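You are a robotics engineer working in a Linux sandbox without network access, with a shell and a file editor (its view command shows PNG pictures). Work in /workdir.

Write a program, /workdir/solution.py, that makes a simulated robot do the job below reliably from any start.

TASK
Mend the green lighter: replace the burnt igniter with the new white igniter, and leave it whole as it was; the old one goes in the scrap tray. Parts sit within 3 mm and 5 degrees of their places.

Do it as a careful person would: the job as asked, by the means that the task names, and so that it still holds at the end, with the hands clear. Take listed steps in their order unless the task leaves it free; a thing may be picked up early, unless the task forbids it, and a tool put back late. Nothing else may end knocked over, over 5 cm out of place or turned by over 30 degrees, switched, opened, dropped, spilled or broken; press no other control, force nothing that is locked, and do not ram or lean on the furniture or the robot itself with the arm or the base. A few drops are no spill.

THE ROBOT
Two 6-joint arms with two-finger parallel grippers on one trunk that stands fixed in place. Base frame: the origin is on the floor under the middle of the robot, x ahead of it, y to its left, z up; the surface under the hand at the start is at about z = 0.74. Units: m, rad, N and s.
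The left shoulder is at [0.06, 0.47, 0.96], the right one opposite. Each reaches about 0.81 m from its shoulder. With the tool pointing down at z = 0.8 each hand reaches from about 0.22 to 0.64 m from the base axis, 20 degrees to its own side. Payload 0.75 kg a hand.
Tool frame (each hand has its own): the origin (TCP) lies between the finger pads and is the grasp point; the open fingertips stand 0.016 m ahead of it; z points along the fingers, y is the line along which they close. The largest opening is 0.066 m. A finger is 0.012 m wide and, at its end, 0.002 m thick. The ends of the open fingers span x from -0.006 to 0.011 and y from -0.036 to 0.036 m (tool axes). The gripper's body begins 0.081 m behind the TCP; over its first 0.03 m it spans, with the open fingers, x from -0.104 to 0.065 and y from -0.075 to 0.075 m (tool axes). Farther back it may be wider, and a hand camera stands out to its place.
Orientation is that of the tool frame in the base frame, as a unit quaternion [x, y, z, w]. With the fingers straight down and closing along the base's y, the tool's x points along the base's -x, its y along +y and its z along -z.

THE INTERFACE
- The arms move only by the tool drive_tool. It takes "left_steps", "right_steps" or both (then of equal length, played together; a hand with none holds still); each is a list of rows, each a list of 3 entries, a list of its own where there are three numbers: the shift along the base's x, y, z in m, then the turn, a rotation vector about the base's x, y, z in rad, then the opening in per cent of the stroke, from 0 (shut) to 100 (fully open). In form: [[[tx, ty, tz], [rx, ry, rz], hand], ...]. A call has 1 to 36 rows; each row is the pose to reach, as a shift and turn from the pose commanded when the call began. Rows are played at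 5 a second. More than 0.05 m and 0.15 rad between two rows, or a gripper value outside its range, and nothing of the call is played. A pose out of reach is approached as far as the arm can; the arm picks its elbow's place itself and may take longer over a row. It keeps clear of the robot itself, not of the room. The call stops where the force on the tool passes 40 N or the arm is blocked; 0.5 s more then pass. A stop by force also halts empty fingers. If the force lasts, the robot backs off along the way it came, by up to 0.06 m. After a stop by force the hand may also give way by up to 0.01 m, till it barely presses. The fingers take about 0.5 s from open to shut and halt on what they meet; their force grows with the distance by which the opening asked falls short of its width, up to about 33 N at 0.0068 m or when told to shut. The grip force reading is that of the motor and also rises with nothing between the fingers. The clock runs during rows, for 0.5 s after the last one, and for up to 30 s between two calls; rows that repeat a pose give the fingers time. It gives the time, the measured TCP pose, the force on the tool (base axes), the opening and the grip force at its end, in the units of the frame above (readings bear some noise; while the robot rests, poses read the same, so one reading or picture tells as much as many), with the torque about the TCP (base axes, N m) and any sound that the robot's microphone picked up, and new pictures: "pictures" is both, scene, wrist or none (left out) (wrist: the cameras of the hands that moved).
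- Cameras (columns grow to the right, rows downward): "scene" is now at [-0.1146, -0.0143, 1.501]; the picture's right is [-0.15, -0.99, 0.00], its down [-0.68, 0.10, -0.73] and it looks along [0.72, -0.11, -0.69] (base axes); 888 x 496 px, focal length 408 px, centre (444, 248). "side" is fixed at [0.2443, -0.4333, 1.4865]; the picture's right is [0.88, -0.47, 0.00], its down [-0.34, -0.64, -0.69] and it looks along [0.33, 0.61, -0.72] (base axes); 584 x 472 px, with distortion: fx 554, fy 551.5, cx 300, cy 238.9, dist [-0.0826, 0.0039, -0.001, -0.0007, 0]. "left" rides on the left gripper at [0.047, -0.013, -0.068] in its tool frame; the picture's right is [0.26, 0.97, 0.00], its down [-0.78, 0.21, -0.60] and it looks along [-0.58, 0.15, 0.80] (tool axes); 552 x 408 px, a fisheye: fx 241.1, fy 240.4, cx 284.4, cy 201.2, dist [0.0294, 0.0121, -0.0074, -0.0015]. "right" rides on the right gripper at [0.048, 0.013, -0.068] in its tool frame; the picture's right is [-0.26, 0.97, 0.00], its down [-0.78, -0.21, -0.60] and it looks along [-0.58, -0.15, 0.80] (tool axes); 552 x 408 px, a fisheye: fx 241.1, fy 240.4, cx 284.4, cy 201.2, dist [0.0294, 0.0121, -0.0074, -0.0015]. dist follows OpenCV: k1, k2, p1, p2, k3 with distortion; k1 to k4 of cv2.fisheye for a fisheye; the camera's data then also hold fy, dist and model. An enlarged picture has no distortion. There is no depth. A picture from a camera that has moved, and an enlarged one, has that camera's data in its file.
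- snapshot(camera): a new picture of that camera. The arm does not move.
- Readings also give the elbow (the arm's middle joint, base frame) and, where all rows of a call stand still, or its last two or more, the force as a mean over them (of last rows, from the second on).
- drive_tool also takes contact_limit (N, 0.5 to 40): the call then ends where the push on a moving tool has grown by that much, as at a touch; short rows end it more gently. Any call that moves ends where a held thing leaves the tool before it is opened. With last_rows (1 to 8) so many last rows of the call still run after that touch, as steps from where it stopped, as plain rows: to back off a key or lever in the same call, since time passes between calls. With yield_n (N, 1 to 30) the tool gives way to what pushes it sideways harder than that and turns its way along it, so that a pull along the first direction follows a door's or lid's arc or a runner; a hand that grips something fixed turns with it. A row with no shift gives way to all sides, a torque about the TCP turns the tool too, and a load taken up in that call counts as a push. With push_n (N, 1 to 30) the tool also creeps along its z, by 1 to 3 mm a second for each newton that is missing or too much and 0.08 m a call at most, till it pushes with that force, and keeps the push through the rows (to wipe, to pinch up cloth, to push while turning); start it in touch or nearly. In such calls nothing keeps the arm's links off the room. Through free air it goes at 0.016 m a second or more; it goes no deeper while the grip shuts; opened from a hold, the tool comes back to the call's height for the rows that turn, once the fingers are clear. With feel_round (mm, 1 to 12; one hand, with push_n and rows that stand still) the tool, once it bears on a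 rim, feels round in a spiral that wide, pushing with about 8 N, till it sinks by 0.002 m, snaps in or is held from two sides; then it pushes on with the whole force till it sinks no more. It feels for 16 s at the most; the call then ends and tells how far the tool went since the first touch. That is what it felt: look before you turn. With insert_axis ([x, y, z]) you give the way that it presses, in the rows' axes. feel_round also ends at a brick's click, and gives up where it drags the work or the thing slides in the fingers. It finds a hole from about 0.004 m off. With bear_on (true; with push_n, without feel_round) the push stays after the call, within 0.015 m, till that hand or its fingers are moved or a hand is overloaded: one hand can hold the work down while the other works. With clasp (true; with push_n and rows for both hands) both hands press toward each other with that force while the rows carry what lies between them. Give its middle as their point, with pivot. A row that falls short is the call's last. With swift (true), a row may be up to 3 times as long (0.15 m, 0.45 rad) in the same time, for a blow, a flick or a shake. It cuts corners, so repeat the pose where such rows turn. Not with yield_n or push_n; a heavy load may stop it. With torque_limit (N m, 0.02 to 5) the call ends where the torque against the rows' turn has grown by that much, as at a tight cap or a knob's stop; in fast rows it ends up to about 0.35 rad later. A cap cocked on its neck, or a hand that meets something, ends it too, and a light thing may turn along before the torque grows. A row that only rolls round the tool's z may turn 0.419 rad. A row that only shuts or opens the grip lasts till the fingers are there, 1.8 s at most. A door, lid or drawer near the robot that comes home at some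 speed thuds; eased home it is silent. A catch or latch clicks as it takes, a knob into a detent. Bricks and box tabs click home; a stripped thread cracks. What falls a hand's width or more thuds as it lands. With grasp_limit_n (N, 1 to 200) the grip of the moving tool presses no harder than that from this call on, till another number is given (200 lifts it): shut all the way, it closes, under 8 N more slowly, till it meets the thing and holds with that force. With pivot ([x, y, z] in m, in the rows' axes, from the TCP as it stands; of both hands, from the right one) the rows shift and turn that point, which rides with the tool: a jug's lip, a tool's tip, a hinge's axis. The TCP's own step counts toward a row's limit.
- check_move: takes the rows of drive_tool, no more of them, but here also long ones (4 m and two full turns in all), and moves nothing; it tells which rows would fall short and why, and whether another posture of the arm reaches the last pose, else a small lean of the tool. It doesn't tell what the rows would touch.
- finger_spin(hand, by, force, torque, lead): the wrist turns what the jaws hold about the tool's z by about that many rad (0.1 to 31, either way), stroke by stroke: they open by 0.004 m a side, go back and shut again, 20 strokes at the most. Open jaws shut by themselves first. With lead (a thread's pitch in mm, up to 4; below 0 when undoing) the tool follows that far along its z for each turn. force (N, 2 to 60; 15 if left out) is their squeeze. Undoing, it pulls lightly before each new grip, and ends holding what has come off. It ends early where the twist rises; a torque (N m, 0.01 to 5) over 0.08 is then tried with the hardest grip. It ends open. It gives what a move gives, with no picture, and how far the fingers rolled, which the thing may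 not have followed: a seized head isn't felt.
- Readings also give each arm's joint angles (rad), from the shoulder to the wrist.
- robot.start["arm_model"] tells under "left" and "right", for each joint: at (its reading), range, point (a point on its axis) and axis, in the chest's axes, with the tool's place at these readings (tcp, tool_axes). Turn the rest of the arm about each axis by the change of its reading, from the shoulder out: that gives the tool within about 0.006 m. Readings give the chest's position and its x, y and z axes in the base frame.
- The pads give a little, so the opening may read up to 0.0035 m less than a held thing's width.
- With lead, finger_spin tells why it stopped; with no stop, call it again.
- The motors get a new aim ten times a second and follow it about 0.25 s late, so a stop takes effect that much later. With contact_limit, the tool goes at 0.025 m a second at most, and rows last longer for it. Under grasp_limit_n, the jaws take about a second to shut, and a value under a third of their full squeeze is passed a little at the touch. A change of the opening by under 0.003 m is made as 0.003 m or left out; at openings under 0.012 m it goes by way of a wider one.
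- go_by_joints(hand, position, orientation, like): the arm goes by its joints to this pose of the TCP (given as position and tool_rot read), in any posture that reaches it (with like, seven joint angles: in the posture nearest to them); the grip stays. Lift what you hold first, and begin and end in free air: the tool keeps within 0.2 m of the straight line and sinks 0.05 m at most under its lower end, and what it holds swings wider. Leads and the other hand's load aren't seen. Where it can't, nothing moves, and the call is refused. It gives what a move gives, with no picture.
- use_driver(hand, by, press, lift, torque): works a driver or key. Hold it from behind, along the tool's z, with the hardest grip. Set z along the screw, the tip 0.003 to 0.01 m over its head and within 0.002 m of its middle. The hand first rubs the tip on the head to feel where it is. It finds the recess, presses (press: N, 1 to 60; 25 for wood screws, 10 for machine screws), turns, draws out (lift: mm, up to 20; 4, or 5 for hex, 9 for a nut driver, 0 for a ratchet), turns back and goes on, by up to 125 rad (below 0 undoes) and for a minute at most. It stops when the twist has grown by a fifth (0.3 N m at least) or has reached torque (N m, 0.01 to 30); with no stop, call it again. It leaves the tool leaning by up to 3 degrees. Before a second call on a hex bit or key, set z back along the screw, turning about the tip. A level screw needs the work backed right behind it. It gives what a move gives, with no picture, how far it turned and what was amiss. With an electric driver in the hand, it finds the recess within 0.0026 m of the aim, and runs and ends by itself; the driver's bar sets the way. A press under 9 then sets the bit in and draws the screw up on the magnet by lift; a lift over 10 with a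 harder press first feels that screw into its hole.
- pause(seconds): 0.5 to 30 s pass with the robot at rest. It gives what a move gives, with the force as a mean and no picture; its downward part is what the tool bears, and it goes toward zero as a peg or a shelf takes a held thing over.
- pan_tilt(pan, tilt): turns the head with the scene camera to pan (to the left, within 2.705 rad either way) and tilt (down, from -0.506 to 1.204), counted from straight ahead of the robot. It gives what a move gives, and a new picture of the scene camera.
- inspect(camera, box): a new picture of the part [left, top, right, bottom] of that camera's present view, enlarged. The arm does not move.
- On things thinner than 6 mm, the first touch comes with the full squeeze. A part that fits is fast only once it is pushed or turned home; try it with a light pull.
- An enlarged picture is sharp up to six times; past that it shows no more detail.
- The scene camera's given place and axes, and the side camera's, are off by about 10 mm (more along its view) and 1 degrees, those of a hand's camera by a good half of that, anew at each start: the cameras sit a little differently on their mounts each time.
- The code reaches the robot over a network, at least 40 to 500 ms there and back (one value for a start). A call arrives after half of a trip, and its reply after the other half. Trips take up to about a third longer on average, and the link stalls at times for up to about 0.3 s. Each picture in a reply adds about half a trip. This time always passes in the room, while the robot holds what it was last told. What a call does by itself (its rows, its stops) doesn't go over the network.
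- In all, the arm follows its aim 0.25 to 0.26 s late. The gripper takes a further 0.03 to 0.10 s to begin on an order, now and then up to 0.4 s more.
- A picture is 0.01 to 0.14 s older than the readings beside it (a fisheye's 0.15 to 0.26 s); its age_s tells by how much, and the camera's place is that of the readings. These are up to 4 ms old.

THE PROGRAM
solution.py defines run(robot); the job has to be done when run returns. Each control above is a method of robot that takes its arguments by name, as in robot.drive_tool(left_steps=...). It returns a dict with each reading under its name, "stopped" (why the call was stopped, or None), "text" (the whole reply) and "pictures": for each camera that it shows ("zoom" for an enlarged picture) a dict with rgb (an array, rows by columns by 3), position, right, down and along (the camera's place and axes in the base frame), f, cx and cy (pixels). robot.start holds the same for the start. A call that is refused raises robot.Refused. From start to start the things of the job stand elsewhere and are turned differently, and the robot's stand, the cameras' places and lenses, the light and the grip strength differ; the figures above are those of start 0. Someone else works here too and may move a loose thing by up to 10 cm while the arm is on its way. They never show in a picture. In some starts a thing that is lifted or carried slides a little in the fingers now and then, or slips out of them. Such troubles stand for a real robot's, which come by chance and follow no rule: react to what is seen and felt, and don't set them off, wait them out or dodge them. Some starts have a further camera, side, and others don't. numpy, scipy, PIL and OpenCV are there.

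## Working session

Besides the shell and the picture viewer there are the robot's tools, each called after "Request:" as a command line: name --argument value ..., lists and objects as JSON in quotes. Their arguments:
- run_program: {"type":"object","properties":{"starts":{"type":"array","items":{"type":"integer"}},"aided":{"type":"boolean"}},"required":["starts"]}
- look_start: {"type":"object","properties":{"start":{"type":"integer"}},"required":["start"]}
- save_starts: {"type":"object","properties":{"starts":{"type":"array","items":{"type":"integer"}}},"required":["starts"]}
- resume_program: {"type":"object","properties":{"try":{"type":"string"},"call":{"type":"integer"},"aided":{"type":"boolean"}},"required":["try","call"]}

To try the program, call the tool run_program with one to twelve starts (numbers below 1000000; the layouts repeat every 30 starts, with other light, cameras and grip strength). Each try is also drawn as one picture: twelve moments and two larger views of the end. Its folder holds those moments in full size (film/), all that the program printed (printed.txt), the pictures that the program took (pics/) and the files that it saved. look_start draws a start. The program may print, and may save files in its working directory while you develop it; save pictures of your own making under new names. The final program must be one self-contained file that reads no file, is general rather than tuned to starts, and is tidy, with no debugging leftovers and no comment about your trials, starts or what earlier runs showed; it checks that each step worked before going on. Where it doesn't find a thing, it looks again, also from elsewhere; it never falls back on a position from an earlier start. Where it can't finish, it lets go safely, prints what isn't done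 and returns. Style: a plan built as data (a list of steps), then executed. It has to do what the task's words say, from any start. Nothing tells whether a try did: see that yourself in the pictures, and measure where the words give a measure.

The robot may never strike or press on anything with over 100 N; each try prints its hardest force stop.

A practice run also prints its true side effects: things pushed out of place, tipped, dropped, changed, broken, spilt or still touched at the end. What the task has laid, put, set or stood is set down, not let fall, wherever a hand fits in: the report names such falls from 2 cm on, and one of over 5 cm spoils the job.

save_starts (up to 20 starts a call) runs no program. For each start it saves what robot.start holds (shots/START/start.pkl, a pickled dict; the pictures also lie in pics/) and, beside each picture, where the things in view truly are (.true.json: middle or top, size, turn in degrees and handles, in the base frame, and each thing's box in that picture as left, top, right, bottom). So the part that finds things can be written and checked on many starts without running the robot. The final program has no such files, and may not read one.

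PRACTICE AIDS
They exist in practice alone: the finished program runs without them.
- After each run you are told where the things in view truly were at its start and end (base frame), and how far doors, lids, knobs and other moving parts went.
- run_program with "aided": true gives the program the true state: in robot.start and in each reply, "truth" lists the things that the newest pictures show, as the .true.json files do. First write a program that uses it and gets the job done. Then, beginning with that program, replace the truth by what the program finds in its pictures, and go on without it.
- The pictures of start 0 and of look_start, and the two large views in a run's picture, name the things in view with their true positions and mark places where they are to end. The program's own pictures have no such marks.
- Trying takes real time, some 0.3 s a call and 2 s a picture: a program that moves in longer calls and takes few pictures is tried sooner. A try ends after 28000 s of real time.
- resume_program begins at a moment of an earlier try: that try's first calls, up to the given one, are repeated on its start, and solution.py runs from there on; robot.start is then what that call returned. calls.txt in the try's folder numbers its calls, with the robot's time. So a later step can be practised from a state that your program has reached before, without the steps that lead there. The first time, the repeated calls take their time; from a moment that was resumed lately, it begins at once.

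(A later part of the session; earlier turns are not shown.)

```bash
cd /workdir; cat src/a_geo.py src/b_pic.py src/c_shapes.py
```

```text
"""Mends the green lighter: collar, cover and trigger off, igniter changed, all put back.

The joints are soft and their readings are off by degrees, so every move is aimed by the hand
cameras: outlines of the parts are fitted to the pictures, and one filter keeps track of the
parts and of the arms' errors. The job itself is the list PLAN at the end.
"""
import copy
from collections import namedtuple

import cv2
import numpy as np
from scipy.interpolate import CubicSpline
from scipy.linalg import block_diag
from scipy.ndimage import map_coordinates
from scipy.spatial import cKDTree
from scipy.spatial.transform import Rotation

MM = 0.001
UP = np.array([0.0, 0.0, 1.0])
HANDS = ("left", "right")


class Trouble(Exception):
    """Something didn't go as it should."""


# ---------------------------------------------------------------- geometry

def rot(vector):
    return Rotation.from_rotvec(vector).as_matrix()


def rotvec(matrix):
    return Rotation.from_matrix(matrix).as_rotvec()


def unit(v):
    return v / (np.linalg.norm(v, axis=-1, keepdims=True) + 1e-12)


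class Pose:
    """A rigid frame: origin p and axes R."""

    def __init__(self, p=(0, 0, 0), R=None):
        self.p = np.array(p, float)
        self.R = np.eye(3) if R is None else np.array(R, float)

    @staticmethod
    def flat(x, y, z, yaw):
        return Pose((x, y, z), rot(UP * yaw))

    def __matmul__(self, other):
        return Pose(self.p + self.R @ other.p, self.R @ other.R)

    def __call__(self, points):
        return np.asarray(points, float) @ self.R.T + self.p

    def inv(self):
        return Pose(-self.R.T @ self.p, self.R.T)

    def shifted(self, shift):
        return Pose(self.p + shift, self.R)

    def nudged(self, twist):
        return Pose(self.p + twist[:3], rot(twist[3:]) @ self.R)

    def twist_to(self, other):
        return np.r_[other.p - self.p, rotvec(other.R @ self.R.T)]

    def raised(self, height):
        return self.shifted(UP * height)

    @property
    def yaw(self):
        return np.arctan2(-self.R[0, 1], self.R[1, 1])

    @property
    def angle(self):
        return np.linalg.norm(rotvec(self.R))


def at(x, y, z, R=None):
    """A pose given in mm."""
    return Pose(np.array([x, y, z]) * MM, R)


def pointing(heading, lean):
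    """Tool axes: fingers down, camera on the side of `heading`, fingertips leaning that way; in degrees."""
    return Rotation.from_euler("ZYX", [heading, -lean, 180], degrees=True).as_matrix()


class Chain:
    """Kinematics of one arm, from the robot's own arm model."""
    JOINTS = [0, 1, 3, 4, 5, 6]

    def __init__(self, model, chest):
        self.rest = np.array(model["at"])[self.JOINTS]
        self.range = np.array(model["range"])[self.JOINTS]
        self.points = np.array(model["point"])[self.JOINTS] + chest
        self.axes = unit(np.array(model["axis"])[self.JOINTS])
        axes = Rotation.from_matrix(np.array(model["tool_axes"]).T).as_matrix()
        self.tool = Pose(np.array(model["tcp"]) + chest, axes)

    def forward(self, q):
        """The TCP's pose and its Jacobian."""
        link, axes, points = Pose(), [], []
        for point, axis, R in zip(self.points, self.axes, rot(self.axes * (q - self.rest)[:, None])):
            axes.append(link.R @ axis)
            points.append(link(point))
            link = link @ Pose(point - R @ point, R)
        tcp = link @ self.tool
        return tcp, np.vstack([np.cross(axes, tcp.p - points).T, np.transpose(axes)])

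    def inverse(self, tcp, q):
        for _ in range(50):
            here, J = self.forward(q)
            miss = here.twist_to(tcp)
            if np.abs(miss).max() < 1e-6:
                break
            step = np.linalg.solve(J.T @ J + 1e-6 * np.eye(6), J.T @ miss)
            q = q + step / max(1.0, np.abs(step).max() / 0.3)
        return q


# ---------------------------------------------------------------- pictures

def sample(image, uv):
    return map_coordinates(image, [uv[..., 1], uv[..., 0]], order=1, mode="nearest")


class Edges:
    """Edge points of a thing, in its own frame.

    Each point is a ring of candidates, of which the outermost one makes the outline from a given
    view. Seen from the camera, the picture's `channel` is higher to the left of the direction `along`.
    Faint edges are used where they show, but aren't missed where they don't.
    """

    def __init__(self, channel, rings, along, faint=False):
        self.channel, self.rings, self.along, self.faint = channel, rings, along, faint

    def fainter(self):
        return Edges(self.channel, self.rings, self.along, True)

    @staticmethod
    def of_wall(channel, line, along, profile):
        """A wall over a line in the plane, with a profile of (inset, height); in mm."""
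        inward = along[:, ::-1] * [-1, 1]
        inset, height = np.transpose(profile)
        xy = line[:, None] + inward[:, None] * inset[:, None]
        rings = np.concatenate([xy, np.broadcast_to(height[:, None], xy[..., :1].shape)], -1)
        return Edges(channel, rings * MM, np.c_[along, np.zeros(len(along))])

    @staticmethod
    def curved(channel, knots, profile, step):
        knots = np.array(knots, float)
        length = np.r_[0, np.cumsum(np.linalg.norm(np.diff(knots, axis=0), axis=1))]
        curve, places = CubicSpline(length, knots, bc_type="natural"), np.arange(step / 2, length[-1], step)
        return Edges.of_wall(channel, curve(places), unit(curve(places, 1)), profile)

    @staticmethod
    def straight(channel, corners, profile, step):
        line, along = [], []
        for a, b in zip(np.array(corners[:-1], float), np.array(corners[1:], float)):
            n = max(2, int(np.linalg.norm(b - a) / step))
            line += [a + (b - a) * (i + 1) / (n + 1) for i in range(n)]
            along += [unit(b - a)] * n
        return Edges.of_wall(channel, np.array(line), np.array(along), profile)

    def outline(self, pose, eye):
        """The outline's points and directions, for a thing at `pose` seen from `eye`."""
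        rings, along = pose(self.rings), self.along @ pose.R.T
        sight = unit(rings - eye)
        outward = np.cross(sight.mean(1), along)
        return rings[np.arange(len(rings)), np.einsum("nkc,nc->nk", sight, outward).argmax(1)], along


def points_of(shape):
    return np.vstack([edges.rings.reshape(-1, 3) for edges in shape])


class Picture:
    """One picture with its camera; `pose` may be replaced by a better one."""

    def __init__(self, data):
        axes = np.stack([data["right"], data["down"], data["along"]], 1)
        self.pose = Pose(data["position"], Rotation.from_matrix(axes).as_matrix())
        self.focal = np.array([data["f"], data.get("fy", data["f"])])
        self.centre = np.array([data["cx"], data["cy"]]) - 0.5
        self.fisheye = tuple(data["dist"]) if data.get("model") == "fisheye" else ()
        self.rgb = cv2.GaussianBlur(np.asarray(data["rgb"], np.float32), (0, 0), 0.7)
        self.clear = np.zeros(self.rgb.shape[:2], np.uint8)
        self.clear[3:-3, 3:-3] = 1
        if self.fisheye:
            v, u = np.indices(self.clear.shape)
            self.clear[np.hypot(u - self.centre[0], v - self.centre[1]) > 1.09 * self.focal[0]] = 0
        r, g, b = self.rgb.transpose(2, 0, 1)
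        light, green = r + g + b, (g - 0.6 * r - 0.4 * b) / 6
        self.channels = {
            "green": green,
            "red": -green,
            "brass": (r - b) / 12,
            "gleam": (r - b) / 12 + light / 50,
            "cool": (b - r) / (light + 30) / 0.02,
            "light": light / 25,
            "dark": -light / 25,
        }

    def _stretch(self, angle):
        return 1 + sum(k * angle ** (2 * i + 2) for i, k in enumerate(self.fisheye))

    def project(self, points):
        X = (np.asarray(points) - self.pose.p) @ self.pose.R
        if not self.fisheye:
            return X[..., :2] / np.maximum(X[..., 2:], 1e-3) * self.focal + self.centre
        radius = np.hypot(X[..., 0], X[..., 1]) + 1e-12
        angle = np.minimum(np.arctan2(radius, X[..., 2]), 1.5)
        return X[..., :2] * (angle * self._stretch(angle) / radius)[..., None] * self.focal + self.centre

    def without(self, *bodies):
        """The same picture, with what lies behind these bodies (sets of points) marked as hidden."""
        view = copy.copy(self)
        view.clear = self.clear.copy()
        for points in bodies:
            hull = cv2.convexHull(np.round(self.project(points)).astype(np.int32))
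            cv2.fillConvexPoly(view.clear, hull, 0)
            cv2.polylines(view.clear, [hull], True, 0, 4)
        return view

    def measure(self, edges, pose, reach):
        """Seeks the edges of a thing at `pose` within `reach` pixels.

        Gives, for each edge point in view: its place, the pixels per metre by which it would move
        across the edge, the pixels by which the picture's edge is off, and whether there is one.
        """
        points, along = edges.outline(pose, self.pose.p)
        uv = self.project(points)
        seen = sample(self.clear, uv) > 0
        points, along, uv = points[seen], along[seen], uv[seen]
        tangent = unit(self.project(points + 1e-4 * along) - uv)
        normal = tangent[:, ::-1] * [-1, 1]
        slope = np.stack([((self.project(points + 1e-5 * e) - uv) * normal).sum(1) / 1e-5 for e in np.eye(3)], 1)
        steps = np.arange(-reach - 1.5, reach + 1.51, 0.5)
        line = uv[:, None] + steps[:, None] * normal[:, None]
        profile = sum(sample(self.channels[edges.channel], line + k * tangent[:, None]) for k in (-1, 0, 1)) / 3
        fall = (profile[:, :-4] - profile[:, 4:]) * sample(self.clear, line[:, 2:-2])
        n, best = np.arange(len(uv)), fall[:, 1:-1].argmax(1) + 1
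        before, peak, after = fall[n, best - 1], fall[n, best], fall[n, best + 1]
        fine = np.clip(0.5 * (before - after) / np.minimum(before - 2 * peak + after, -1e-9), -1, 1)
        return points, slope, steps[best + 2] + 0.5 * fine, (peak > 1) & (peak >= np.maximum(before, after))

    def seek(self, shape, centre, radius, turn):
        """Where a thing lies flat within `radius` of `centre`, turned by up to `turn`: (score up to 1, pose).

        The picture is redrawn as seen from above, and the outline is slid and turned over it.
        """
        shape = [edges for edges in shape if not edges.faint]
        own = points_of(shape)
        middle = (own.min(0) + own.max(0)) / 2
        size = np.linalg.norm((own - middle)[:, :2], axis=1).max()
        centre = centre + UP * middle[2]
        cell = max(size / 45, 0.5 * np.linalg.norm(centre - self.pose.p) / self.focal[0], 0.8 * MM)
        half, span = int(1.3 * size / cell) + 2, int(radius / cell)
        steps = np.arange(-half - span, half + span + 1) * cell
        grid = centre + np.stack(np.meshgrid(steps, steps, [0.0], indexing="ij"), -1)[:, :, 0]
        uv = self.project(grid)
        clear = np.float32(cv2.erode(sample(self.clear, uv), np.ones((3, 3))))
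        slopes = {}
        for name in {edges.channel for edges in shape}:
            slope = np.stack(np.gradient(cv2.GaussianBlur(sample(self.channels[name], uv), (0, 0), 1.1)), -1)
            slopes[name] = np.float32(slope * clear[..., None] / np.sqrt((slope ** 2).sum(-1, keepdims=True) + 0.36))
        count, best = sum(len(edges.rings) for edges in shape), (-1.0, None)
        for yaw in np.linspace(-turn, turn, int(turn * size / cell) + 4):
            pose = Pose.flat(*centre, yaw) @ Pose(-middle)
            needed = np.zeros((2 * half + 1, 2 * half + 1), np.float32)
            stencils = {name: np.zeros((*needed.shape, 2), np.float32) for name in slopes}
            for edges in shape:
                points, along = edges.outline(pose, self.pose.p)
                sight = points - self.pose.p
                points = self.pose.p + sight * (centre[2] - self.pose.p[2]) / sight[:, 2:]
                i, j = np.clip(np.round((points - centre)[:, :2] / cell).astype(int) + half, 0, 2 * half).T
                np.add.at(stencils[edges.channel], (i, j), along[:, 1::-1] * [-1, 1] / count)
                np.add.at(needed, (i, j), 1 / count)
            score = sum(cv2.matchTemplate(slopes[name], stencils[name], cv2.TM_CCORR) for name in slopes)
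            score /= np.maximum(cv2.matchTemplate(clear, needed, cv2.TM_CCORR), 0.7)
            i, j = np.unravel_index(score.argmax(), score.shape)
            if score[i, j] > best[0]:
                best = (score[i, j], pose.shifted([(i - span) * cell, (j - span) * cell, 0]))
        return best


# ---------------------------------------------------------------- the things' shapes
# In mm. The lighter's y points to its tail, its x to the trigger's side, and z is counted from the
# surface that it lies on; the cover and the trigger share its frame when they are in place.

def box(x, y, middle=0.0):
    return [(a, b + middle) for a, b in ((-x, -y), (x, -y), (x, y), (-x, y), (-x, -y))]


TABLE_Z, BOARD_Z, TRAY_FLOOR = 0.740, 0.751, 4 * MM
SEAM, HEIGHT, BARREL_X, BARREL_TOP = 13.0, 26.0, -6.8, 18.0
COLLAR_ON, COLLAR_OFF, BARREL_TIP = -30.0, -122.0, -150.0
OUTLINE = [(2.8, -17.3), (6.1, -14.3), (11.3, -11.4), (16.5, -8.3), (21.5, -3.1), (25.1, 4.2), (26.8, 14.0),
           (27.0, 24.0), (26.3, 34.0), (25.2, 44.0), (22.3, 64.0), (19.4, 84.0), (17.0, 104.0),
           (14.8, 124.0), (12.9, 133.8), (10.3, 140.6), (5.6, 144.7), (-2.0, 146.5), (-8.0, 146.8),
           (-15.0, 146.0), (-21.4, 143.5), (-25.0, 137.2), (-26.5, 128.0), (-26.9, 104.0), (-26.5, 84.0),
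           (-25.8, 64.0), (-24.8, 44.0), (-23.5, 24.0), (-21.6, 4.1), (-20.0, -5.8), (-17.5, -18.3)]
RIM = [(0.08, 20.0), (0.14, 22.0), (0.42, 23.5), (0.95, 24.7), (1.85, 25.5), (3.0, 26.0)]
OCTAGON = [(7, 1), (0, 8), (0, 18), (7, 25)]
ROD = [(5 - 5 * np.cos(a), SEAM + 5 * np.sin(a)) for a in np.linspace(-1.5, 1.5, 21)]

BOARD = [Edges.straight("cool", box(128, 318), [(0, 0)], 5.0)]
TRAY = [Edges.straight("light", box(36, 41), [(0, 5)], 2.0), Edges.straight("dark", box(43, 48), [(0, 21)], 2.0)]
COVER = [Edges.curved("green", OUTLINE, RIM, 2.0)]
SHELL = [Edges.curved("green", OUTLINE, [(0, SEAM - 1), (0, SEAM)], 2.0)]
BARREL = [Edges.straight("cool", [(BARREL_X + 5 * s, y) for y in (-104, -48)[::s]], ROD, 2.0).fainter()
          for s in (1, -1)]
COLLAR = [Edges.straight("dark", [(12 * s, y) for y in (-8, 12)[::s]], OCTAGON, 1.0) for s in (1, -1)] + [
    Edges.straight("dark", [(x * s, 13 * s) for x in xs], [(0, 7), (0, top)], 0.4)
    for s, wide, top in ((1, 11, 21), (-1, 9.5, 19)) for xs in ((wide, 5.5), (-5.5, -wide))]
TRIGGER = [Edges.straight("red", [(1.4, 41.6), (-12.9, 41.6), (-12.9, 2.1), (-6.85, 2.1), (-6.85, 19.2), (-1.2, 23.0),
                                  (4.9, 24.2), (12.55, 22.9), (17.9, 19.85), (17.9, 41.6), (10.5, 41.6), (10.5, 48.6),
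                                  (1.4, 48.6), (1.4, 41.6)], [(0, 21)], 1.0)]
PLUNGER = Edges.straight("dark", [(-3.6, -12), (-3.6, -20.4), (3.6, -20.4), (3.6, -12)], [(0, 2.6), (0, 9.4)], 1.0)
NEW = [Edges.straight("gleam", [(5.5, 9.5), (5.5, 20.35), (-5.5, 20.35), (-5.5, 9.5)], [(0, 11.7)], 0.8),
       Edges.straight("light", [(-5.9, 5), (-5.9, -11), (5.9, -11), (5.9, 5)], [(0, 11.7)], 1.0),
       Edges.straight("brass", [(-5.5, 9), (5.5, 9)], [(0, 11.7)], 0.8).fainter(), PLUNGER]
NEW_FROM_AFAR = [Edges.straight("brass", box(5.5, 5.7, 14.7), [(0, 1), (0, 11.7)], 0.8),
                 Edges.straight("dark", box(5.5, 5.7, 14.7), [(0, 1), (0, 11.7)], 1.6),
                 Edges.straight("light", box(5.9, 10, -1), [(0, 11.7)], 1.6),
                 Edges.straight("dark", box(3.6, 4.5, -16), [(0, 2.6), (0, 9.4)], 0.8)]
BURNT = [Edges.straight("dark", [(5.9, -11), (5.9, 20.5), (-5.9, 20.5), (-5.9, -11)], [(0, 0.5), (0, 11.5)], 1.0),
         Edges.straight("dark", [(-5.7, 8.8), (5.7, 8.8)], [(0, 11.7)], 0.8), PLUNGER.fainter()]

# The fingers and their rail, in the frame of their tips, and the hand cameras' usual poses in that frame; in m.
TIP, STROKE = at(2.5, 0, 16), 0.066
RAIL = np.array([(-0.02, y, z) for y in (-0.01, 0.01) for z in (-0.08, -0.1)])
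MOUNT = {"left": Pose((0.0450, -0.0126, -0.0836), rot([-0.5434, -0.4182, 1.2640])),
         "right": Pose((0.0451, 0.0126, -0.0835), rot([-0.4478, -0.5826, 1.7592]))}


def finger_section(width, side, up, bulge=0.0):
    """The four corners of one finger's cross-section, `up` metres from its tip."""
    inner, outer = width / 2 + 0.09 * up, width / 2 + 0.00156 + 0.451 * up + bulge
    front, back = 0.005 + 0.2 * up, -0.005 - 0.328 * up
    return np.array([[front, side * outer, -up], [front, side * inner, -up],
                     [back, side * inner, -up], [back, side * outer, -up]])


def finger_edges(width):
    points, along = [], []
    for side in (-1, 1):
        end, root = finger_section(width, side, 0.0), finger_section(width, side, 0.03)
        for a, b in ((root[0], end[0]), (end[1], end[2]), (end[2], root[2])):
            n = int(np.linalg.norm(b - a) / 0.0012)
            points += [a + (b - a) * (i + 0.5) / n for i in range(1, n - 1)]
            along += [side * unit(b - a)] * (n - 2)
    return Edges("dark", np.array(points)[:, None], np.array(along))
```

```bash
cd /workdir; cat src/d_arm.py src/e_est.py; cat dev/h.py
```

```text
# ---------------------------------------------------------------- the arms

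class Arm:
    """One arm, steered joint by joint.

    Each joint comes to rest off its command by a part due to its load and a part due to friction
    against its last motion. Both are learnt from where the moves end, and added to the next commands.
    """
    COMPLIANCE = np.array([1 / 150, 1 / 200, 1 / 400, 0, 0, 0])
    LEAST_STEP = np.array([0.6, 0.5, 1.5, 1, 1, 1]) / 1000
    SCATTER = np.array([0.9, 1.6, 3, 4, 3.5, 4]) / 1000
    FRICTION = np.array([2.2, 22, 5, 0.5, 0.5, 0.5]) / 1000
    FRICTION_DOUBT = np.array([0.7, 5, 2, 1, 1, 1]) / 1000
    LOAD_DOUBT = np.array([10, 15, 10, 40, 20, 40]) / 1000
    LOAD_DRIFT = np.array([8, 20, 20, 80, 30, 80]) / 1000

    def __init__(self, link, hand):
        self.link, self.hand = link, hand
        self.chain = Chain(link.reply["arm_model"][hand], np.array(link.reply["chest position"]))
        self.error, self.mount = np.zeros(9), MOUNT[hand]
        self.read()
        self.opening = min(self.width, STROKE)
        self.lag = np.c_[np.zeros(6), self.FRICTION]
        self.restart()

    def read(self):
        reply, hand = self.link.reply, self.hand
        tcp = Pose(reply[hand + "_position"], Rotation.from_quat(reply[hand + "_tool_rot"]).as_matrix())
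        q = np.array(reply[hand + "_joint angles"])[Chain.JOINTS]
        here, J = self.chain.forward(q)
        weight = np.array([80, 80, 80, 0.3, 0.3, 0.3])
        self.q = q + np.linalg.solve(J.T * weight @ J + np.eye(6), J.T * weight @ here.twist_to(tcp))
        self.width, self.effort = reply[hand + "_grip_width"], np.linalg.norm(reply[hand + "_contact_force"])

    def restart(self):
        """At the start and after a stop, the robot's command is the pose that it reads."""
        self.command, self.anchor = self.q.copy(), None
        self.doubt = np.c_[self.LOAD_DOUBT, self.FRICTION_DOUBT][..., None] ** 2 * np.eye(2)

    @property
    def pose(self):
        """The best estimate of where the fingertips truly are."""
        return (self.chain.forward(self.q + self.error[:6])[0] @ TIP).shifted(self.error[6:])

    @property
    def fingers(self):
        """The fingers and the rail that they run on, cut into convex pieces."""
        pose, heights = self.pose, np.arange(0, 0.085, 0.012)
        pieces = [pose(RAIL + [0, y, 0]) for y in np.arange(-0.07, 0.08, 0.02)]
        for side in (-1, 1):
            cuts = [finger_section(self.width, side, up, 0.6 * max(0, up - 0.035)) for up in heights]
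            pieces += [pose(np.vstack(pair)) for pair in zip(cuts, cuts[1:])]
        return pieces

    def joints_for(self, pose, near):
        """The readings at which the fingertips have this pose; None if it is out of reach."""
        tcp = pose.shifted(-self.error[6:]) @ TIP.inv()
        q = self.chain.inverse(tcp, near + self.error[:6])
        solved = np.abs(self.chain.forward(q)[0].twist_to(tcp)).max() < 1e-4
        q, (lowest, highest) = q - self.error[:6], self.chain.range.T
        return q if solved and np.all((lowest + 0.05 < q) & (q < highest - 0.05)) else None

    def play(self, commands, opening=None, rest=1):
        """Runs through joint commands, and then stands still for `rest` rows."""
        self.opening = self.opening if opening is None else opening
        path = [self.command]
        for q in commands:
            gap = self.chain.forward(path[-1])[0].twist_to(self.chain.forward(q)[0])
            n = int(max(np.linalg.norm(gap[:3]) / 0.04, np.linalg.norm(gap[3:]) / 0.125)) + 1
            path += list(np.linspace(path[-1], q, n + 1)[1:])
        path = path[1:] + path[-1:] * rest
        for first in range(0, len(path), 36):
            origin, part = self.chain.forward(self.command)[0], path[first:first + 36]
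            twists = [origin.twist_to(self.chain.forward(q)[0]).round(4) for q in part]
            rows = [[twist[:3].tolist(), twist[3:].tolist(), 100 * self.opening / STROKE] for twist in twists]
            self.link.call("drive_tool", **{self.hand + "_steps": rows})
            self.command = self.chain.inverse(origin.nudged(twists[-1]), part[-1])

    def move(self, goal, opening=None, free=True):
        """Takes the fingertips to a pose in a straight line; `free` says that nothing is touched on the way."""
        start, q0 = self.pose, self.q
        twist = start.twist_to(goal)
        n = int(max(np.linalg.norm(twist[:3]) / 0.025, np.linalg.norm(twist[3:]) / 0.11)) + 1
        q, lead, heading, commands = q0, self.command - q0, np.zeros(6), []
        for i in range(1, n + 1):
            target = self.joints_for(start.nudged(twist * i / n), q)
            if target is None:
                raise Trouble(f"the {self.hand} hand can't reach there")
            turns = np.abs(target - q) > self.LEAST_STEP
            heading = np.where(turns, np.sign(target - q), heading)
            lead = np.where(turns, self.lag[:, 0] + self.lag[:, 1] * heading, lead)
            q = np.where(turns, target, q)
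            commands.append(q + lead)
        self.anchor = None
        self.play(commands, opening)
        self.doubt[:, 0, 0] += (self.LOAD_DRIFT * np.abs(self.q - q0).max()) ** 2 + (0.2 * self.SCATTER) ** 2
        if free:
            self._learn(heading)

    def _learn(self, heading):
        """One Kalman step for each joint that was moved."""
        terms = np.c_[heading != 0, heading]
        surprise = (self.command - self.q - (self.lag * terms).sum(1)) * terms[:, 0]
        self.doubt[:, 0, 0] += np.maximum(np.abs(surprise) - 4 * self.SCATTER, 0) ** 2
        spread = np.einsum("jab,jb->ja", self.doubt, terms)
        gain = spread / ((spread * terms).sum(1) + self.SCATTER ** 2)[:, None]
        self.lag += gain * surprise[:, None]
        self.doubt -= gain[:, :, None] * spread[:, None]

    def push(self, force):
        """The three big joints push this force, from the place where the pushing began."""
        self.anchor = self.q if self.anchor is None else self.anchor
        torque = self.chain.forward(self.anchor)[1][:3].T @ force
        lead = self.lag[:, 0] + self.lag[:, 1] * np.clip(torque, -1, 1) + torque * self.COMPLIANCE
        self.play([np.where(self.COMPLIANCE > 0, self.anchor + lead, self.command)])

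    def relax(self):
        """Ends a push."""
        if self.anchor is not None:
            self.anchor = None
            self.push(np.zeros(3))
            self.anchor = None

    def jaws(self, opening):
        self.relax()
        self.play([self.command], opening, rest=4)


class Link:
    """The robot, with its last readings and the sounds heard."""

    def __init__(self, robot):
        self.robot, self.reply, self.sounds = robot, robot.start, []
        self.arms = [Arm(self, hand) for hand in HANDS]

    def call(self, control, **arguments):
        try:
            reply = getattr(self.robot, control)(**arguments)
        except self.robot.Refused as refusal:
            raise Trouble(f"{control} was refused: {refusal}") from None
        self.sounds += [line for line in reply["text"].splitlines() if line.startswith("heard")]
        if "left_position" in reply:
            self.reply = reply
            for arm in self.arms:
                arm.read()
        if reply["stopped"]:
            for arm in self.arms:
                arm.restart()
            raise Trouble(f"a move was stopped: {reply['stopped']}")
        return reply

    def heard(self, sound):
        return any(sound in line for line in self.sounds)


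# ---------------------------------------------------------------- where things are

def robust_fit(A, y, weight, information, pull, scale):
    """Least squares with a prior, giving little weight to residuals beyond `scale`."""
    x = np.zeros(A.shape[1])
    for s in (scale, scale / 2, scale / 4, scale / 8):
        w = weight / (1 + ((A @ x - y) / max(s, 0.5)) ** 2) ** 2
        total = A.T @ (A * w[:, None]) + information
        x = np.linalg.solve(total, A.T @ (w * y) + pull)
    return x, total


def find_mount(picture, hand, width):
    """The hand camera's pose in the fingertips' frame, from the fingers' outline; None if they aren't found."""
    edges, nominal = finger_edges(width), MOUNT[hand]
    points, picture.pose = edges.rings[::3, 0], nominal
    normal = unit(picture.project(points + 1e-4 * edges.along[::3]) - picture.project(points))[:, ::-1] * [-1, 1]
    light = np.log(cv2.GaussianBlur(picture.rgb.sum(2), (0, 0), 1.2) + 60)
    span = np.arange(-14, 15) * MM
    shifts = np.stack(np.meshgrid(span, span, span[::2]), -1).reshape(-1, 3) @ nominal.R.T
    uv = picture.project(points - shifts[:, None])
    score = np.clip(sample(light, uv + 2 * normal) - sample(light, uv - 2 * normal), -0.4, 0.4).mean(1)
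    picture.pose = nominal.shifted(shifts[score.argmax()])
    information = np.diag(1 / np.array([0.02] * 3 + [0.05] * 3) ** 2)
    for reach in (4, 3, 2, 2):
        X, slope, off, found = picture.measure(edges, Pose(), reach)
        A = -np.c_[slope, np.cross(X - picture.pose.p, slope)]
        x, _ = robust_fit(A, off, found, information, information @ picture.pose.twist_to(nominal), reach)
        picture.pose = picture.pose.nudged(x)
    return picture.pose if np.mean(found & (np.abs(off) < 0.6)) > 0.6 else None


class Part:
    """A thing whose pose is tracked: in the room, or relative to the hand or the part that bears it.

    `foot` is the height of its underside in its own frame, `seat` its place in the lighter,
    and `from_afar` its shape for the head's camera, where that differs. A `fallen` part may lie askew.
    """

    def __init__(self, name, shape, grip=None, foot=0.0, seat=None, from_afar=None):
        self.name, self.shape, self.grip, self.foot, self.seat = name, shape, grip, foot * MM, seat
        self.from_afar, self.frame, self.bearer, self.fallen = from_afar, None, None, False

    @property
    def pose(self):
        return self.bearer.pose @ self.frame if self.bearer else self.frame

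    @property
    def held(self):
        return isinstance(self.bearer, Arm)

    @property
    def body(self):
        return self.pose(points_of(self.shape))

    @property
    def middle(self):
        """The middle of its plain outline, in its own frame."""
        points = points_of([edges for edges in self.shape if not edges.faint])
        return (points.min(0) + points.max(0)) / 2

    def attach(self, bearer, pose):
        self.frame, self.bearer = bearer.pose.inv() @ pose, bearer


class Tracker:
    """One Kalman filter over the errors of the arms' readings and the parts' poses."""
    ARM_ERROR = np.array([0.012, 0.012, 0.015, 0.04, 0.04, 0.04, 0.002, 0.002, 0.002])
    ARM_DRIFT = np.array([0.001, 0.002, 0.002, 0.004, 0.004, 0.004, 0.001, 0.001, 0.001])

    def __init__(self, arms, parts):
        self.arms, self.parts = arms, parts
        self.slots = {arm: slice(9 * i, 9 * i + 9) for i, arm in enumerate(arms)}
        self.slots.update({part: slice(18 + 6 * i, 24 + 6 * i) for i, part in enumerate(parts)})
        self.cov = np.diag(np.r_[self.ARM_ERROR, self.ARM_ERROR, np.full(6 * len(parts), 0.01)] ** 2)
        self.seen_from = {arm: arm.q.copy() for arm in arms}

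    def _reset(self, part, spread):
        slot = self.slots[part]
        self.cov[slot], self.cov[:, slot] = 0, 0
        self.cov[slot, slot] = np.diag(np.square(spread))

    def lay(self, part, pose, floor, shift=0.003, turn=0.03):
        """The part lies on a floor at this height, within about `shift` and `turn` of the pose."""
        part.frame, part.bearer = Pose.flat(*pose.p[:2], floor - part.foot, pose.yaw), None
        self._reset(part, [shift, shift, *((0.005, 0.1, 0.15) if part.fallen else (2e-4, 1e-3, 2e-3)), turn])

    def hold(self, part, arm):
        """The part moves with the hand from now on."""
        part.attach(arm, part.pose)
        part.fallen = False
        self._reset(part, [0.001] * 3 + [0.02] * 3)

    def loosen(self, part, shift):
        """The part may have moved by about this much: on its floor, or mostly along the pads that hold it."""
        normal, play, twist = (part.bearer.pose.R[:, 1], 0.3, 0.5) if part.held else (UP, 0.0, 2.0)
        across = np.outer(normal, normal)
        along = np.eye(3) - across
        turn = twist * shift / np.ptp(points_of(part.shape), axis=0).max()
        slot = self.slots[part]
        self.cov[slot, slot] += block_diag((along + play ** 2 * across) * shift ** 2,
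                                           (across + play ** 2 * along) * turn ** 2)

    def _rows(self, points, slope, camera, part):
        """How each measured edge offset depends on the filter's state."""
        A = np.zeros((len(points), len(self.cov)))
        A[:, self.slots[part]] = np.c_[slope, np.cross(points - part.pose.p, slope)]
        for arm, sign in [(camera, -1)] + [(part.bearer, 1)] * part.held:
            tcp, J = arm.chain.forward(arm.q + arm.error[:6])
            A[:, self.slots[arm]] += sign * np.c_[np.c_[slope, np.cross(points - tcp.p, slope)] @ J, slope]
        return A

    def _apply(self, x):
        for part in self.parts:
            twist = x[self.slots[part]].reshape(2, 3)
            if part.held:
                part.frame = part.frame.nudged((twist @ part.bearer.pose.R).ravel())
            elif part.frame and not part.bearer:
                part.frame = part.frame.nudged(twist.ravel())
        for arm in self.arms:
            arm.error = arm.error + x[self.slots[arm]]

    def fit(self, camera, picture, part, reach, least):
        """Fits the part to a picture of this arm's camera, seeking its edges within `reach` pixels.

        Says whether the share `least` of the edges in view was found in a likely pose; if not, nothing is changed.
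        """
        for arm in self.arms:
            moved = min(np.abs(arm.q - self.seen_from[arm]).max(), 1.0)
            self.cov[self.slots[arm], self.slots[arm]] += np.diag(self.ARM_DRIFT ** 2) * (0.01 + moved)
            self.seen_from[arm] = arm.q.copy()
        errors, frames = [arm.error for arm in self.arms], [other.frame for other in self.parts]
        information, change = np.linalg.inv(self.cov), np.zeros(len(self.cov))
        for r in [r for r in (48, 34, 24, 16, 11, 8, 6, 4, 3) if r <= reach] + [2, 2]:
            picture.pose = camera.pose @ camera.mount
            measured = [picture.measure(edges, part.pose, r) for edges in part.shape]
            points, slope, off, found = map(np.concatenate, zip(*measured))
            A = self._rows(points, slope, camera, part)
            x, total = robust_fit(A, off, found * 1.0, information, -information @ change, r)
            self._apply(x)
            change += x
        plain = np.repeat([not edges.faint for edges in part.shape], [len(m[0]) for m in measured])
        good = np.sum(plain & found & (np.abs(A @ x - off) < 1.0))
        self.quality = good / max(1, plain.sum()), good, change @ information @ change
        if good >= max(12, least * plain.sum()) and change @ information @ change < 80:
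            self.cov = np.linalg.inv(total)
            return True
        for arm, error in zip(self.arms, errors):
            arm.error = error
        for other, frame in zip(self.parts, frames):
            other.frame = frame
        return False


# ------------- dev harness
import pickle, os, time, io
np.set_printoptions(linewidth=200,formatter=dict(float=lambda x:'%.1f'%x,int=lambda x:'%d'%x))
def fmt(p): return '%s%s'%(np.round(p.p*1e3,1),np.round(np.degrees(rotvec(p.R)),1))
LOG=open('log.txt','w'); LOOKS=[]; NC=[0]; TRUTH={}; RAW=[]
def log(*a): print('',file=LOG); print(*a,file=LOG,flush=True,end='')
_call=Link.call
def call(s,c,**k):
    NC[0]+=1
    class Spy:
        Refused=s.robot.Refused
        def __getattr__(_,n):
            def f(**kk):
                r=getattr(robot,n)(**kk); s.last=r; return r
            return f
    robot=s.robot; s.robot=Spy(); s.last=None
    try: return _call(s,c,**k)
    finally:
        s.robot=robot; r=s.last
        if r:
            for t in r.get('truth',[]):
                if 'centre' in t: TRUTH[t['name']]=t
            extra=[l[:150] for l in r['text'].splitlines() if not l.startswith(('stops so','left','right','chest','head','time','truth','pict'))]
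            if c=='drive_tool':
                a=s.arms['right_steps' in k]; h=a.hand
                print('\n  #%d t%.0f %s n%d tip%s F%s w%.1f %s'%(NC[0],r['time_s'],h[0].upper(),len(k[h+'_steps']),np.round(a.pose.p*1e3,1),np.round(r[h+'_contact_force']).astype(int),a.width*1e3,' '.join(extra)),end='',file=LOG)
            elif c=='snapshot': s.pos=list(r['pictures'][k['camera']]['position']); s.n=NC[0]
Link.call=call
_play=Arm.play
def play(s,*a,**k):
    _play(s,*a,**k); print(' e%s'%np.round((s.command-s.q)*1e3).astype(int),file=LOG,end='')
Arm.play=play
_move=Arm.move
def move(s,goal,opening=None,free=True):
    _move(s,goal,opening,free); print(' miss',np.round(goal.twist_to(s.pose)*[1e3,1e3,1e3,57.3,57.3,57.3],1),'' if free else 'touch',file=LOG,end='')
Arm.move=move
_fit=Tracker.fit
def fit(s,a,pic,part,reach,least):
    rel=a.pose.inv()@part.pose; t0=a.pose; ok=_fit(s,a,pic,part,reach,least); d=(a.pose@rel).twist_to(part.pose)*[1e3,1e3,1e3,57.3,57.3,57.3]
    log('    fit[%d] #%d %s %s%s r%d %s %.2f n%d chi%.0f d%s tipd%s'%(len(LOOKS),a.link.n,a.hand[0].upper(),part.name,'(held)'*part.held,reach,'ok' if ok else 'NO',*s.quality,np.round(d,1),np.round((a.pose.p-t0.p)*1e3,1)),fmt(part.pose) if ok and part.name!='board' else '')
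    c=a.pose@a.mount
    LOOKS.append(dict(hand=a.hand,position=a.link.pos,n=a.link.n,cam=(c.p,c.R),clear=np.packbits(pic.clear),part=part.name,pose=(part.pose.p,part.pose.R),shape=[(e.channel,e.rings,e.along,e.faint) for e in part.shape],truth=dict(TRUTH)))
    return ok
Tracker.fit=fit
_seek=Job.seek
def seek(s,pic,part,c,r,h=0.0):
    p=_seek(s,pic,part,c,r,h); log('    seek %s %.2f'%(part.name,s.score),fmt(p) if p else None); return p
Job.seek=seek
_mount=find_mount
def find_mount(p,h,w):
    m=_mount(p,h,w); log('    mount',h,m and fmt(MOUNT[h].inv()@m)); return m
_lift=Job.lift; _let=Job.let_go
def note(s):
    if hasattr(s,'miss'): log('   SEAT',s.miss[0]*1e3,fmt(s.miss[1])); del s.miss; truth()
def lift(s,a): note(s); _lift(s,a)
def let_go(s,a,o): note(s); _let(s,a,o)
Job.lift=lift; Job.let_go=let_go
def truth():
    log('   TRUTH',*['%s %s y%.0f t%.0f |'%(n[:9],np.round(np.array(t['centre'])*1e3).astype(int),t['yaw'],t['tilt']) for n,t in TRUTH.items() if 'gas l' not in n])
class Pk(pickle.Pickler):
    def persistent_id(s,o):
        for n in ('Pose','Part','Arm','Link','Job','Tracker','Chain','Edges','Grip'):
            if o is globals()[n]: return n
class Up(pickle.Unpickler):
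    def persistent_load(s,n): return globals()[n]
def save(job,name):
    l=job.link; keep=l.robot,l.reply,l.last; l.robot=l.reply=l.last=None
    Pk(open(name,'wb')).dump((job,NC[0])); l.robot,l.reply,l.last=keep
def load(robot,name):
    job,NC[0]=Up(open('/workdir/runs/'+name,'rb')).load(); job.link.robot=robot; job.link.reply=robot.start; return job
RESUME=None; LAST=99; PATCH=lambda job:None
def run(robot):
    job,first=(load(robot,'%s/state%d.pkl'%RESUME),RESUME[1]) if RESUME else (Job(robot),0)
    PATCH(job); job.link.last=None; t0=time.process_time(); marks=[]
    try:
        for number,(title,skill,*arguments) in enumerate(PLAN):
            if number<first: continue
            save(job,'state%d.pkl'%number); marks.append('%d@%d'%(number,NC[0]))
            if number>LAST: break
            job.link.sounds.clear(); CARRY[:]=0,number
            for _ in range(ATTEMPTS):
                log('=== %d %s (call %d)'%(number,title,NC[0]))
                trouble=attempt(skill,job,*arguments); truth()
                if hasattr(job,'off'): log('   off',fmt(job.off)); del job.off
                if hasattr(job,'force'): log('   force',job.force); marks.append('f%d'%job.force); del job.force
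                if not trouble: break
                print('TROUBLE',number,'call',NC[0],trouble[:160]); log('!!! TROUBLE',trouble)
                for _ in range(3):
                    t=attempt(job.regroup)
                    if not t: break
                    print('  regroup:',t[:100]); log('!!! regroup',t)
            else:
                attempt(job.withdraw); print('NOT DONE',number); break
        else: print('MENDED')
    finally:
        pickle.dump(LOOKS,open('looks.pkl','wb')); print(*marks,'cpu %.0f'%(time.process_time()-t0))
# slips on purpose: SLIP={step:(nth carry in that step, how)}; how = 'drop'
SLIP={}; CARRY=[0,None]
_carry=Job.carry
def carry(s,arm,pose,free=True):
    CARRY[0]+=1; k=(CARRY[1],CARRY[0])
    if k in SLIP:
        part=s.load(arm); start=part.pose; t=SLIP.pop(k); log('### SLIP',part.name,t)
        arm.move(start.nudged(start.twist_to(pose)*t)@part.frame.inv(),free=free); w=arm.width
        arm.play([arm.command],min(STROKE,w+0.008),rest=2); arm.play([arm.command],0.0,rest=4); truth()
        raise Trouble('dropped on purpose')
    return _carry(s,arm,pose,free)
Job.carry=carry
def shove(job,hand,name,dx,dy,yaw=0):
    """test: lay a part elsewhere without the program knowing"""
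    arm,part=job.alone(hand),getattr(job,name); before=part.pose
    if name=='collar':
        job.locate(arm,job.lighter); job.locate(arm,part); job.take(arm,part); job.tracker.hold(part,arm); job.slide_collar([-140,-160,-180]); job.lift(arm)
    else: job.pick(arm,part)
    goal=Pose.flat(before.p[0]+dx*MM,before.p[1]+dy*MM,0,np.radians(yaw)); job.set_down(arm,goal); job.lay(part,before); truth()
def once(name,fn):
    """test: replace a Job method for its first call"""
    orig=getattr(Job,name)
    def f(s,*a):
        setattr(Job,name,orig); return fn(s,orig,*a)
    setattr(Job,name,f)
def pickrun(robot,cands):
    """choose the saved state whose try matches this start"""
    for run,step in cands:
        job,_=Up(open('/workdir/runs/%s/state%d.pkl'%(run,step),'rb')).load()
        q=np.array(robot.start['right_joint angles'])[Chain.JOINTS]; l=np.array(robot.start['left_joint angles'])[Chain.JOINTS]
        yield np.abs(job.right.q-q).sum()+np.abs(job.left.q-l).sum(),(run,step)
_run=run
def run(robot):
    global RESUME
    if isinstance(RESUME,list): RESUME=min(pickrun(robot,RESUME))[1]; print('resumed',RESUME)
    _run(robot)
```

```bash
cd /workdir; ls runs | tail -20; grep -n -E "===|!!!|TRUTH|seek" runs/084_start96/log.txt | sed -n 30,90p | cut -c1-330; ls runs/084_start96/pics | tail -60 | tr '\n' ' '
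```

```text
080_start47
081_start70
082_start71
082_start72
082_start73
082_start74
082_start75
082_start76
083_start77
083_start78
083_start79
083_start90
083_start91
083_start92
084_start93
084_start94
084_start95
084_start96
084_start97
084_start98
312:   TRUTH white ign [376 23 755] y-92 t0 | red trigg [369 -232 747] y-90 t0 | green cas [372 210 746] y-90 t0 | nose coll [354 -164 752] y1 t90 | scrap tra [485 -135 762] y-90 t0 | green lig [367 -41 749] y-92 t0 | gas tank [365 68 752] y-93 t0 | burnt ign [484 -133 761] y-89 t0 |
314:=== 8 fit the trigger (call 220)
318:    seek trigger 0.88 [368.1 -255.3 734.0][0.0 0.0 0.0]
339:   TRUTH white ign [376 22 755] y-92 t0 | red trigg [406 -165 753] y-55 t164 | green cas [372 210 746] y-90 t0 | nose coll [359 -162 752] y178 t90 | scrap tra [485 -135 762] y-90 t0 | green lig [367 -41 749] y-92 t0 | gas tank [365 68 752] y-93 t0 | burnt ign [484 -133 761] y-89 t0 |
340:!!! TROUBLE a move was stopped: stopped in row 1 (right hand): the held thing left the tool; the commanded pose is now the measured one
344:=== 8 fit the trigger (call 241)
347:    seek trigger 0.54 [409.9 -189.1 734.0][0.0 0.0 12.9]
351:    seek trigger 0.54 [374.7 -82.7 745.0][0.0 0.0 12.9]
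357:    seek trigger 0.56 [410.7 -188.3 734.0][0.0 0.0 12.9]
361:    seek trigger 0.55 [409.9 -190.7 745.0][0.0 0.0 12.9]
367:    seek trigger 0.52 [410.1 -189.2 734.0][0.0 0.0 9.6]
371:    seek trigger 0.54 [404.6 -188.5 745.0][0.0 0.0 6.4]
377:    seek trigger 0.55 [410.7 -186.7 734.0][0.0 0.0 12.9]
381:    seek trigger 0.55 [411.3 -192.0 745.0][0.0 0.0 16.1]
386:    seek trigger 0.49 [333.1 -19.7 734.0][0.0 0.0 -80.8]
389:    seek trigger 0.23 None
390:    seek trigger 0.58 [368.6 22.9 745.0][0.0 0.0 3.2]
396:    seek trigger 0.17 None
397:    seek trigger 0.50 [362.0 -20.6 745.0][0.0 0.0 -6.4]
403:    seek trigger 0.21 None
404:    seek trigger 0.46 [359.6 -17.4 745.0][0.0 0.0 -6.4]
410:    seek trigger 0.22 None
411:    seek trigger 0.50 [364.2 7.9 745.0][0.0 0.0 -3.2]
418:   TRUTH white ign [376 22 755] y-92 t0 | red trigg [406 -165 753] y-55 t164 | green cas [372 210 746] y-90 t0 | nose coll [359 -162 752] y178 t90 | scrap tra [485 -135 762] y-90 t0 | green lig [367 -41 749] y-92 t0 | gas tank [365 68 752] y-93 t0 | burnt ign [484 -133 761] y-89 t0 |
419:!!! TROUBLE the trigger isn't where it should be
420:=== 8 fit the trigger (call 261)
423:    seek trigger 0.32 None
424:    seek trigger 0.44 None
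427:    seek trigger 0.26 None
428:    seek trigger 0.42 None
431:    seek trigger 0.24 None
432:    seek trigger 0.46 [411.7 157.2 745.0][0.0 0.0 86.8]
438:    seek trigger 0.18 None
439:    seek trigger 0.44 None
441:    seek trigger 0.49 [332.7 -18.0 734.0][0.0 0.0 -85.5]
444:    seek trigger 0.23 None
445:    seek trigger 0.52 [369.9 20.8 745.0][0.0 0.0 3.2]
451:    seek trigger 0.16 None
452:    seek trigger 0.50 [362.5 -21.8 745.0][0.0 0.0 -6.4]
458:    seek trigger 0.22 None
459:    seek trigger 0.44 None
462:    seek trigger 0.19 None
463:    seek trigger 0.49 [363.9 8.3 745.0][0.0 0.0 -3.2]
471:   TRUTH white ign [376 22 755] y-92 t0 | red trigg [406 -165 753] y-55 t164 | green cas [372 210 746] y-90 t0 | nose coll [359 -162 752] y178 t90 | scrap tra [485 -135 762] y-90 t0 | green lig [367 -41 749] y-92 t0 | gas tank [365 68 752] y-93 t0 | burnt ign [484 -133 761] y-89 t0 |
472:!!! TROUBLE the trigger isn't where it should be
473:=== 8 fit the trigger (call 281)
476:    seek trigger 0.31 None
477:    seek trigger 0.40 None
480:    seek trigger 0.29 None
481:    seek trigger 0.41 None
484:    seek trigger 0.24 None
485:    seek trigger 0.46 [411.2 155.1 745.0][0.0 0.0 83.6]
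491:    seek trigger 0.22 None
492:    seek trigger 0.46 [361.7 -21.6 745.0][0.0 0.0 -6.4]
497:    seek trigger 0.50 [405.2 175.1 734.0][0.0 0.0 90.0]
498:   TRUTH white ign [376 22 755] y-92 t0 | red trigg [406 -165 753] y-55 t164 | green cas [372 210 746] y-90 t0 | nose coll [359 -162 752] y178 t90 | scrap tra [485 -135 762] y-90 t0 | green lig [367 -41 749] y-92 t0 | gas tank [365 68 752] y-93 t0 | burnt ign [484 -133 761] y-89 t0 |
499:!!! TROUBLE the right hand can't reach there
500:=== 8 fit the trigger (call 291)
501:   TRUTH white ign [376 22 755] y-92 t0 | red trigg [406 -165 753] y-55 t164 | green cas [372 210 746] y-90 t0 | nose coll [359 -162 752] y178 t90 | scrap tra [485 -135 762] y-90 t0 | green lig [367 -41 749] y-92 t0 | gas tank [365 68 752] y-93 t0 | burnt ign [484 -133 761] y-89 t0 |
502:!!! TROUBLE the right hand can't reach there
503:=== 8 fit the trigger (call 291)
257_right.json 257_right.png 259_right.json 259_right.png 261_right.json 261_right.png 265_right.json 265_right.png 268_right.json 268_right.png 278_right.json 278_right.png 281_right.json 281_right.png 283_right.json 283_right.png 285_right.json 285_right.png 287_scene.json 287_scene.png 289_right.json 289_right.png 291_right.json 291_right.png 293_right.json 293_right.png 295_right.json 295_right.png 298_right.json 298_right.png 300_right.json 300_right.png 302_right.json 302_right.png 304_right.json 304_right.png 306_right.json 306_right.png 308_scene.json 308_scene.png 310_right.json 310_right.png 312_right.json 312_right.png 314_right.json 314_right.png 316_right.json 316_right.png 319_right.json 319_right.png 321_right.json 321_right.png 323_right.json 323_right.png 325_right.json 325_right.png 327_right.json 327_right.png 329_scene.json 329_scene.png 
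```

```bash
cd /workdir; cat dev/ov.py; cat dev/sub.py; ls dev; grep -n -E "TRUTH|!!!" runs/068_start38/log.txt | tail -12 | cut -c1-400
```

```text
"""python3 dev/ov.py run cols scale fit-idx...   (overlay of logged fits -> /tmp/m.png)"""
import sys,glob,json,pickle
for f in sorted(glob.glob('/workdir/src/[a-f]_*.py')): exec(open(f).read())
np.set_printoptions(precision=4, suppress=True, linewidth=170)
def load(run):
    dd=glob.glob('/workdir/runs/%s*'%run)[0]; L=pickle.load(open(dd+'/looks.pkl','rb')); J=[(f,json.load(open(f))) for f in sorted(glob.glob(dd+'/pics/*[t].json'))]; k=0
    for l in L:
        for j in range(k,len(J)):
            if J[j][0].endswith(l['hand']+'.json') and np.allclose(J[j][1]['position'],l['position'],atol=1e-6): l['file']=J[j][0].replace('.json','.png'); l['data']=J[j][1]; k=j; break
    return L
def pic(l):
    p=Picture(dict(l['data'],rgb=cv2.imread(l['file'])[:,:,::-1])); p.pose=Pose(*l['cam']); p.clear=np.unpackbits(l['clear'])[:p.clear.size].reshape(p.clear.shape); return p
def shape(l): return [Edges(*e) for e in l['shape']]
def draw(p,sets,s=2,crop=True):
    im=cv2.resize(p.rgb.astype(np.uint8),None,fx=s,fy=s,interpolation=cv2.INTER_CUBIC); U=[]
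    for shape,pose in sets:
        for e in shape:
            X,sl,off,f=p.measure(e,pose,2); U+=list(p.project(X))
            for u,o,ff in zip(p.project(X),off,f): cv2.circle(im,tuple(np.round(((u+0.5)*s-0.5)*8).astype(int).tolist()),8,(255,255,0) if ff and abs(o)<1 else (255,0,255),-1,cv2.LINE_AA,3)
    if crop and U:
        a=(np.maximum(np.min(U,0)-40,0)*s).astype(int); b=((np.max(U,0)+40)*s).astype(int); im=im[a[1]:b[1],a[0]:b[0]]
    return np.ascontiguousarray(im)
def top(p,pose,x0,x1,y0,y1,z,res):
    X,Y=np.meshgrid(np.arange(x1,x0,-res),np.arange(y1,y0,-res),indexing='ij')
    uv=p.project(pose(np.stack([X,Y,np.full_like(X,z,dtype=float)],-1)*MM)).astype(np.float32)
    im=cv2.remap(p.rgb,uv[...,0],uv[...,1],cv2.INTER_CUBIC).clip(0,255).astype(np.uint8)
    for y in range(int(np.ceil(y0/10))*10,int(y1)+1,10): c=int((y1-y)/res); cv2.line(im,(c,0),(c,10),(255,255,0),1); cv2.putText(im,str(y),(c+2,22),0,0.4,(255,255,0),1)
    for x in range(int(np.ceil(x0/5))*5,int(x1)+1,5): r=int((x1-x)/res); cv2.line(im,(0,r),(10,r),(255,255,0),1); cv2.putText(im,str(x),(12,r+4),0,0.4,(255,255,0),1)
    return im
def sheet(ims,cols,out='/tmp/m.png'):
    h=max(i.shape[0] for i in ims); w=max(i.shape[1] for i in ims); ims=[np.pad(i,((0,h-i.shape[0]),(0,w-i.shape[1]),(0,0))) for i in ims]
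    while len(ims)%cols: ims.append(ims[0]*0)
    cv2.imwrite(out,np.vstack([np.hstack(ims[i:i+cols]) for i in range(0,len(ims),cols)])[:,:,::-1])
if __name__=='__main__' and len(sys.argv)>4:
    L=load(sys.argv[1]); ims=[]
    for i in sys.argv[4:]:
        l=L[int(i.rstrip('f'))]; im=draw(pic(l),[(shape(l),Pose(*l['pose']))],float(sys.argv[3]),not i.endswith('f')); cv2.putText(im,i,(4,14),0,0.5,(0,255,255),1); ims.append(im)
    sheet(ims,int(sys.argv[2]))
def _path(f): return '/workdir/'+(f if '/' in f else 'src/'+f)
def sub(f,*pairs):
    s=open(_path(f)).read()
    for a,b in pairs:
        assert s.count(a)==1,(s.count(a),a)
        s=s.replace(a,b)
    open(_path(f),'w').write(s)
def between(f,a,b,new):
    s=open(_path(f)).read(); i=s.index(a); j=s.index(b,i)
    open(_path(f),'w').write(s[:i]+new+s[j:])
e1.py
e2.py
e3.py
e4.py
e5.py
e6.py
e7.py
e8.py
e9.py
f1.py
f10.py
f11.py
f12.py
f13.py
f14.py
f15.py
f16.py
f2.py
f3.py
f4.py
f5.py
f6.py
f7.py
f8.py
f9.py
final.sh
h.py
held.py
kin.py
lib0.py
lib1.py
mk.sh
model0.py
mont.py
mover.py
neck.py
ov.py
p1.py
poses.pkl
poses2.pkl
refit.py
rise.py
roll.py
seat.sh
shape.py
st.py
sub.py
vis.py
x1.py
324:   TRUTH white ign [373 19 755] y-93 t0 | red trigg [280 -263 747] y-87 t0 | green cas [373 203 746] y-90 t0 | nose coll [351 -163 752] y-3 t90 | scrap tra [485 -135 762] y-90 t0 | green lig [363 -45 749] y-93 t0 | gas tank [363 63 752] y-92 t0 | burnt ign [484 -133 761] y-90 t0 |
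325:!!! TROUBLE the trigger isn't where it should be
355:   TRUTH white ign [373 19 755] y-93 t0 | red trigg [290 -72 747] y-70 t180 | green cas [373 203 746] y-90 t0 | nose coll [351 -163 752] y-3 t90 | scrap tra [485 -135 762] y-90 t0 | green lig [363 -45 749] y-93 t0 | gas tank [363 63 752] y-92 t0 | burnt ign [484 -133 761] y-90 t0 |
356:!!! TROUBLE a move was stopped: stopped in row 11 (right hand): the held thing left the tool; the commanded pose is now the measured one
370:   TRUTH white ign [373 19 755] y-93 t0 | red trigg [290 -72 747] y-70 t180 | green cas [373 203 746] y-90 t0 | nose coll [351 -163 752] y-3 t90 | scrap tra [485 -135 762] y-90 t0 | green lig [363 -45 749] y-93 t0 | gas tank [363 63 752] y-92 t0 | burnt ign [484 -133 761] y-90 t0 |
371:!!! TROUBLE the trigger isn't where it should be
402:   TRUTH white ign [373 19 755] y-93 t0 | red trigg [290 -72 747] y-70 t180 | green cas [373 203 746] y-90 t0 | nose coll [351 -163 752] y-3 t90 | scrap tra [485 -135 762] y-90 t0 | green lig [363 -45 749] y-93 t0 | gas tank [363 63 752] y-92 t0 | burnt ign [484 -133 761] y-90 t0 |
403:!!! TROUBLE the trigger isn't where it should be
435:   TRUTH white ign [373 19 755] y-93 t0 | red trigg [290 -72 747] y-70 t180 | green cas [373 203 746] y-90 t0 | nose coll [351 -163 752] y-3 t90 | scrap tra [485 -135 762] y-90 t0 | green lig [363 -45 749] y-93 t0 | gas tank [363 63 752] y-92 t0 | burnt ign [484 -133 761] y-90 t0 |
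436:!!! TROUBLE the trigger isn't where it should be
520:   TRUTH white ign [373 19 755] y-93 t0 | red trigg [290 -72 747] y-70 t180 | green cas [373 203 746] y-90 t0 | nose coll [351 -163 752] y-3 t90 | scrap tra [485 -135 762] y-90 t0 | green lig [363 -45 749] y-93 t0 | gas tank [363 63 752] y-92 t0 | burnt ign [484 -133 761] y-90 t0 |
521:!!! TROUBLE the trigger can't be made out
```

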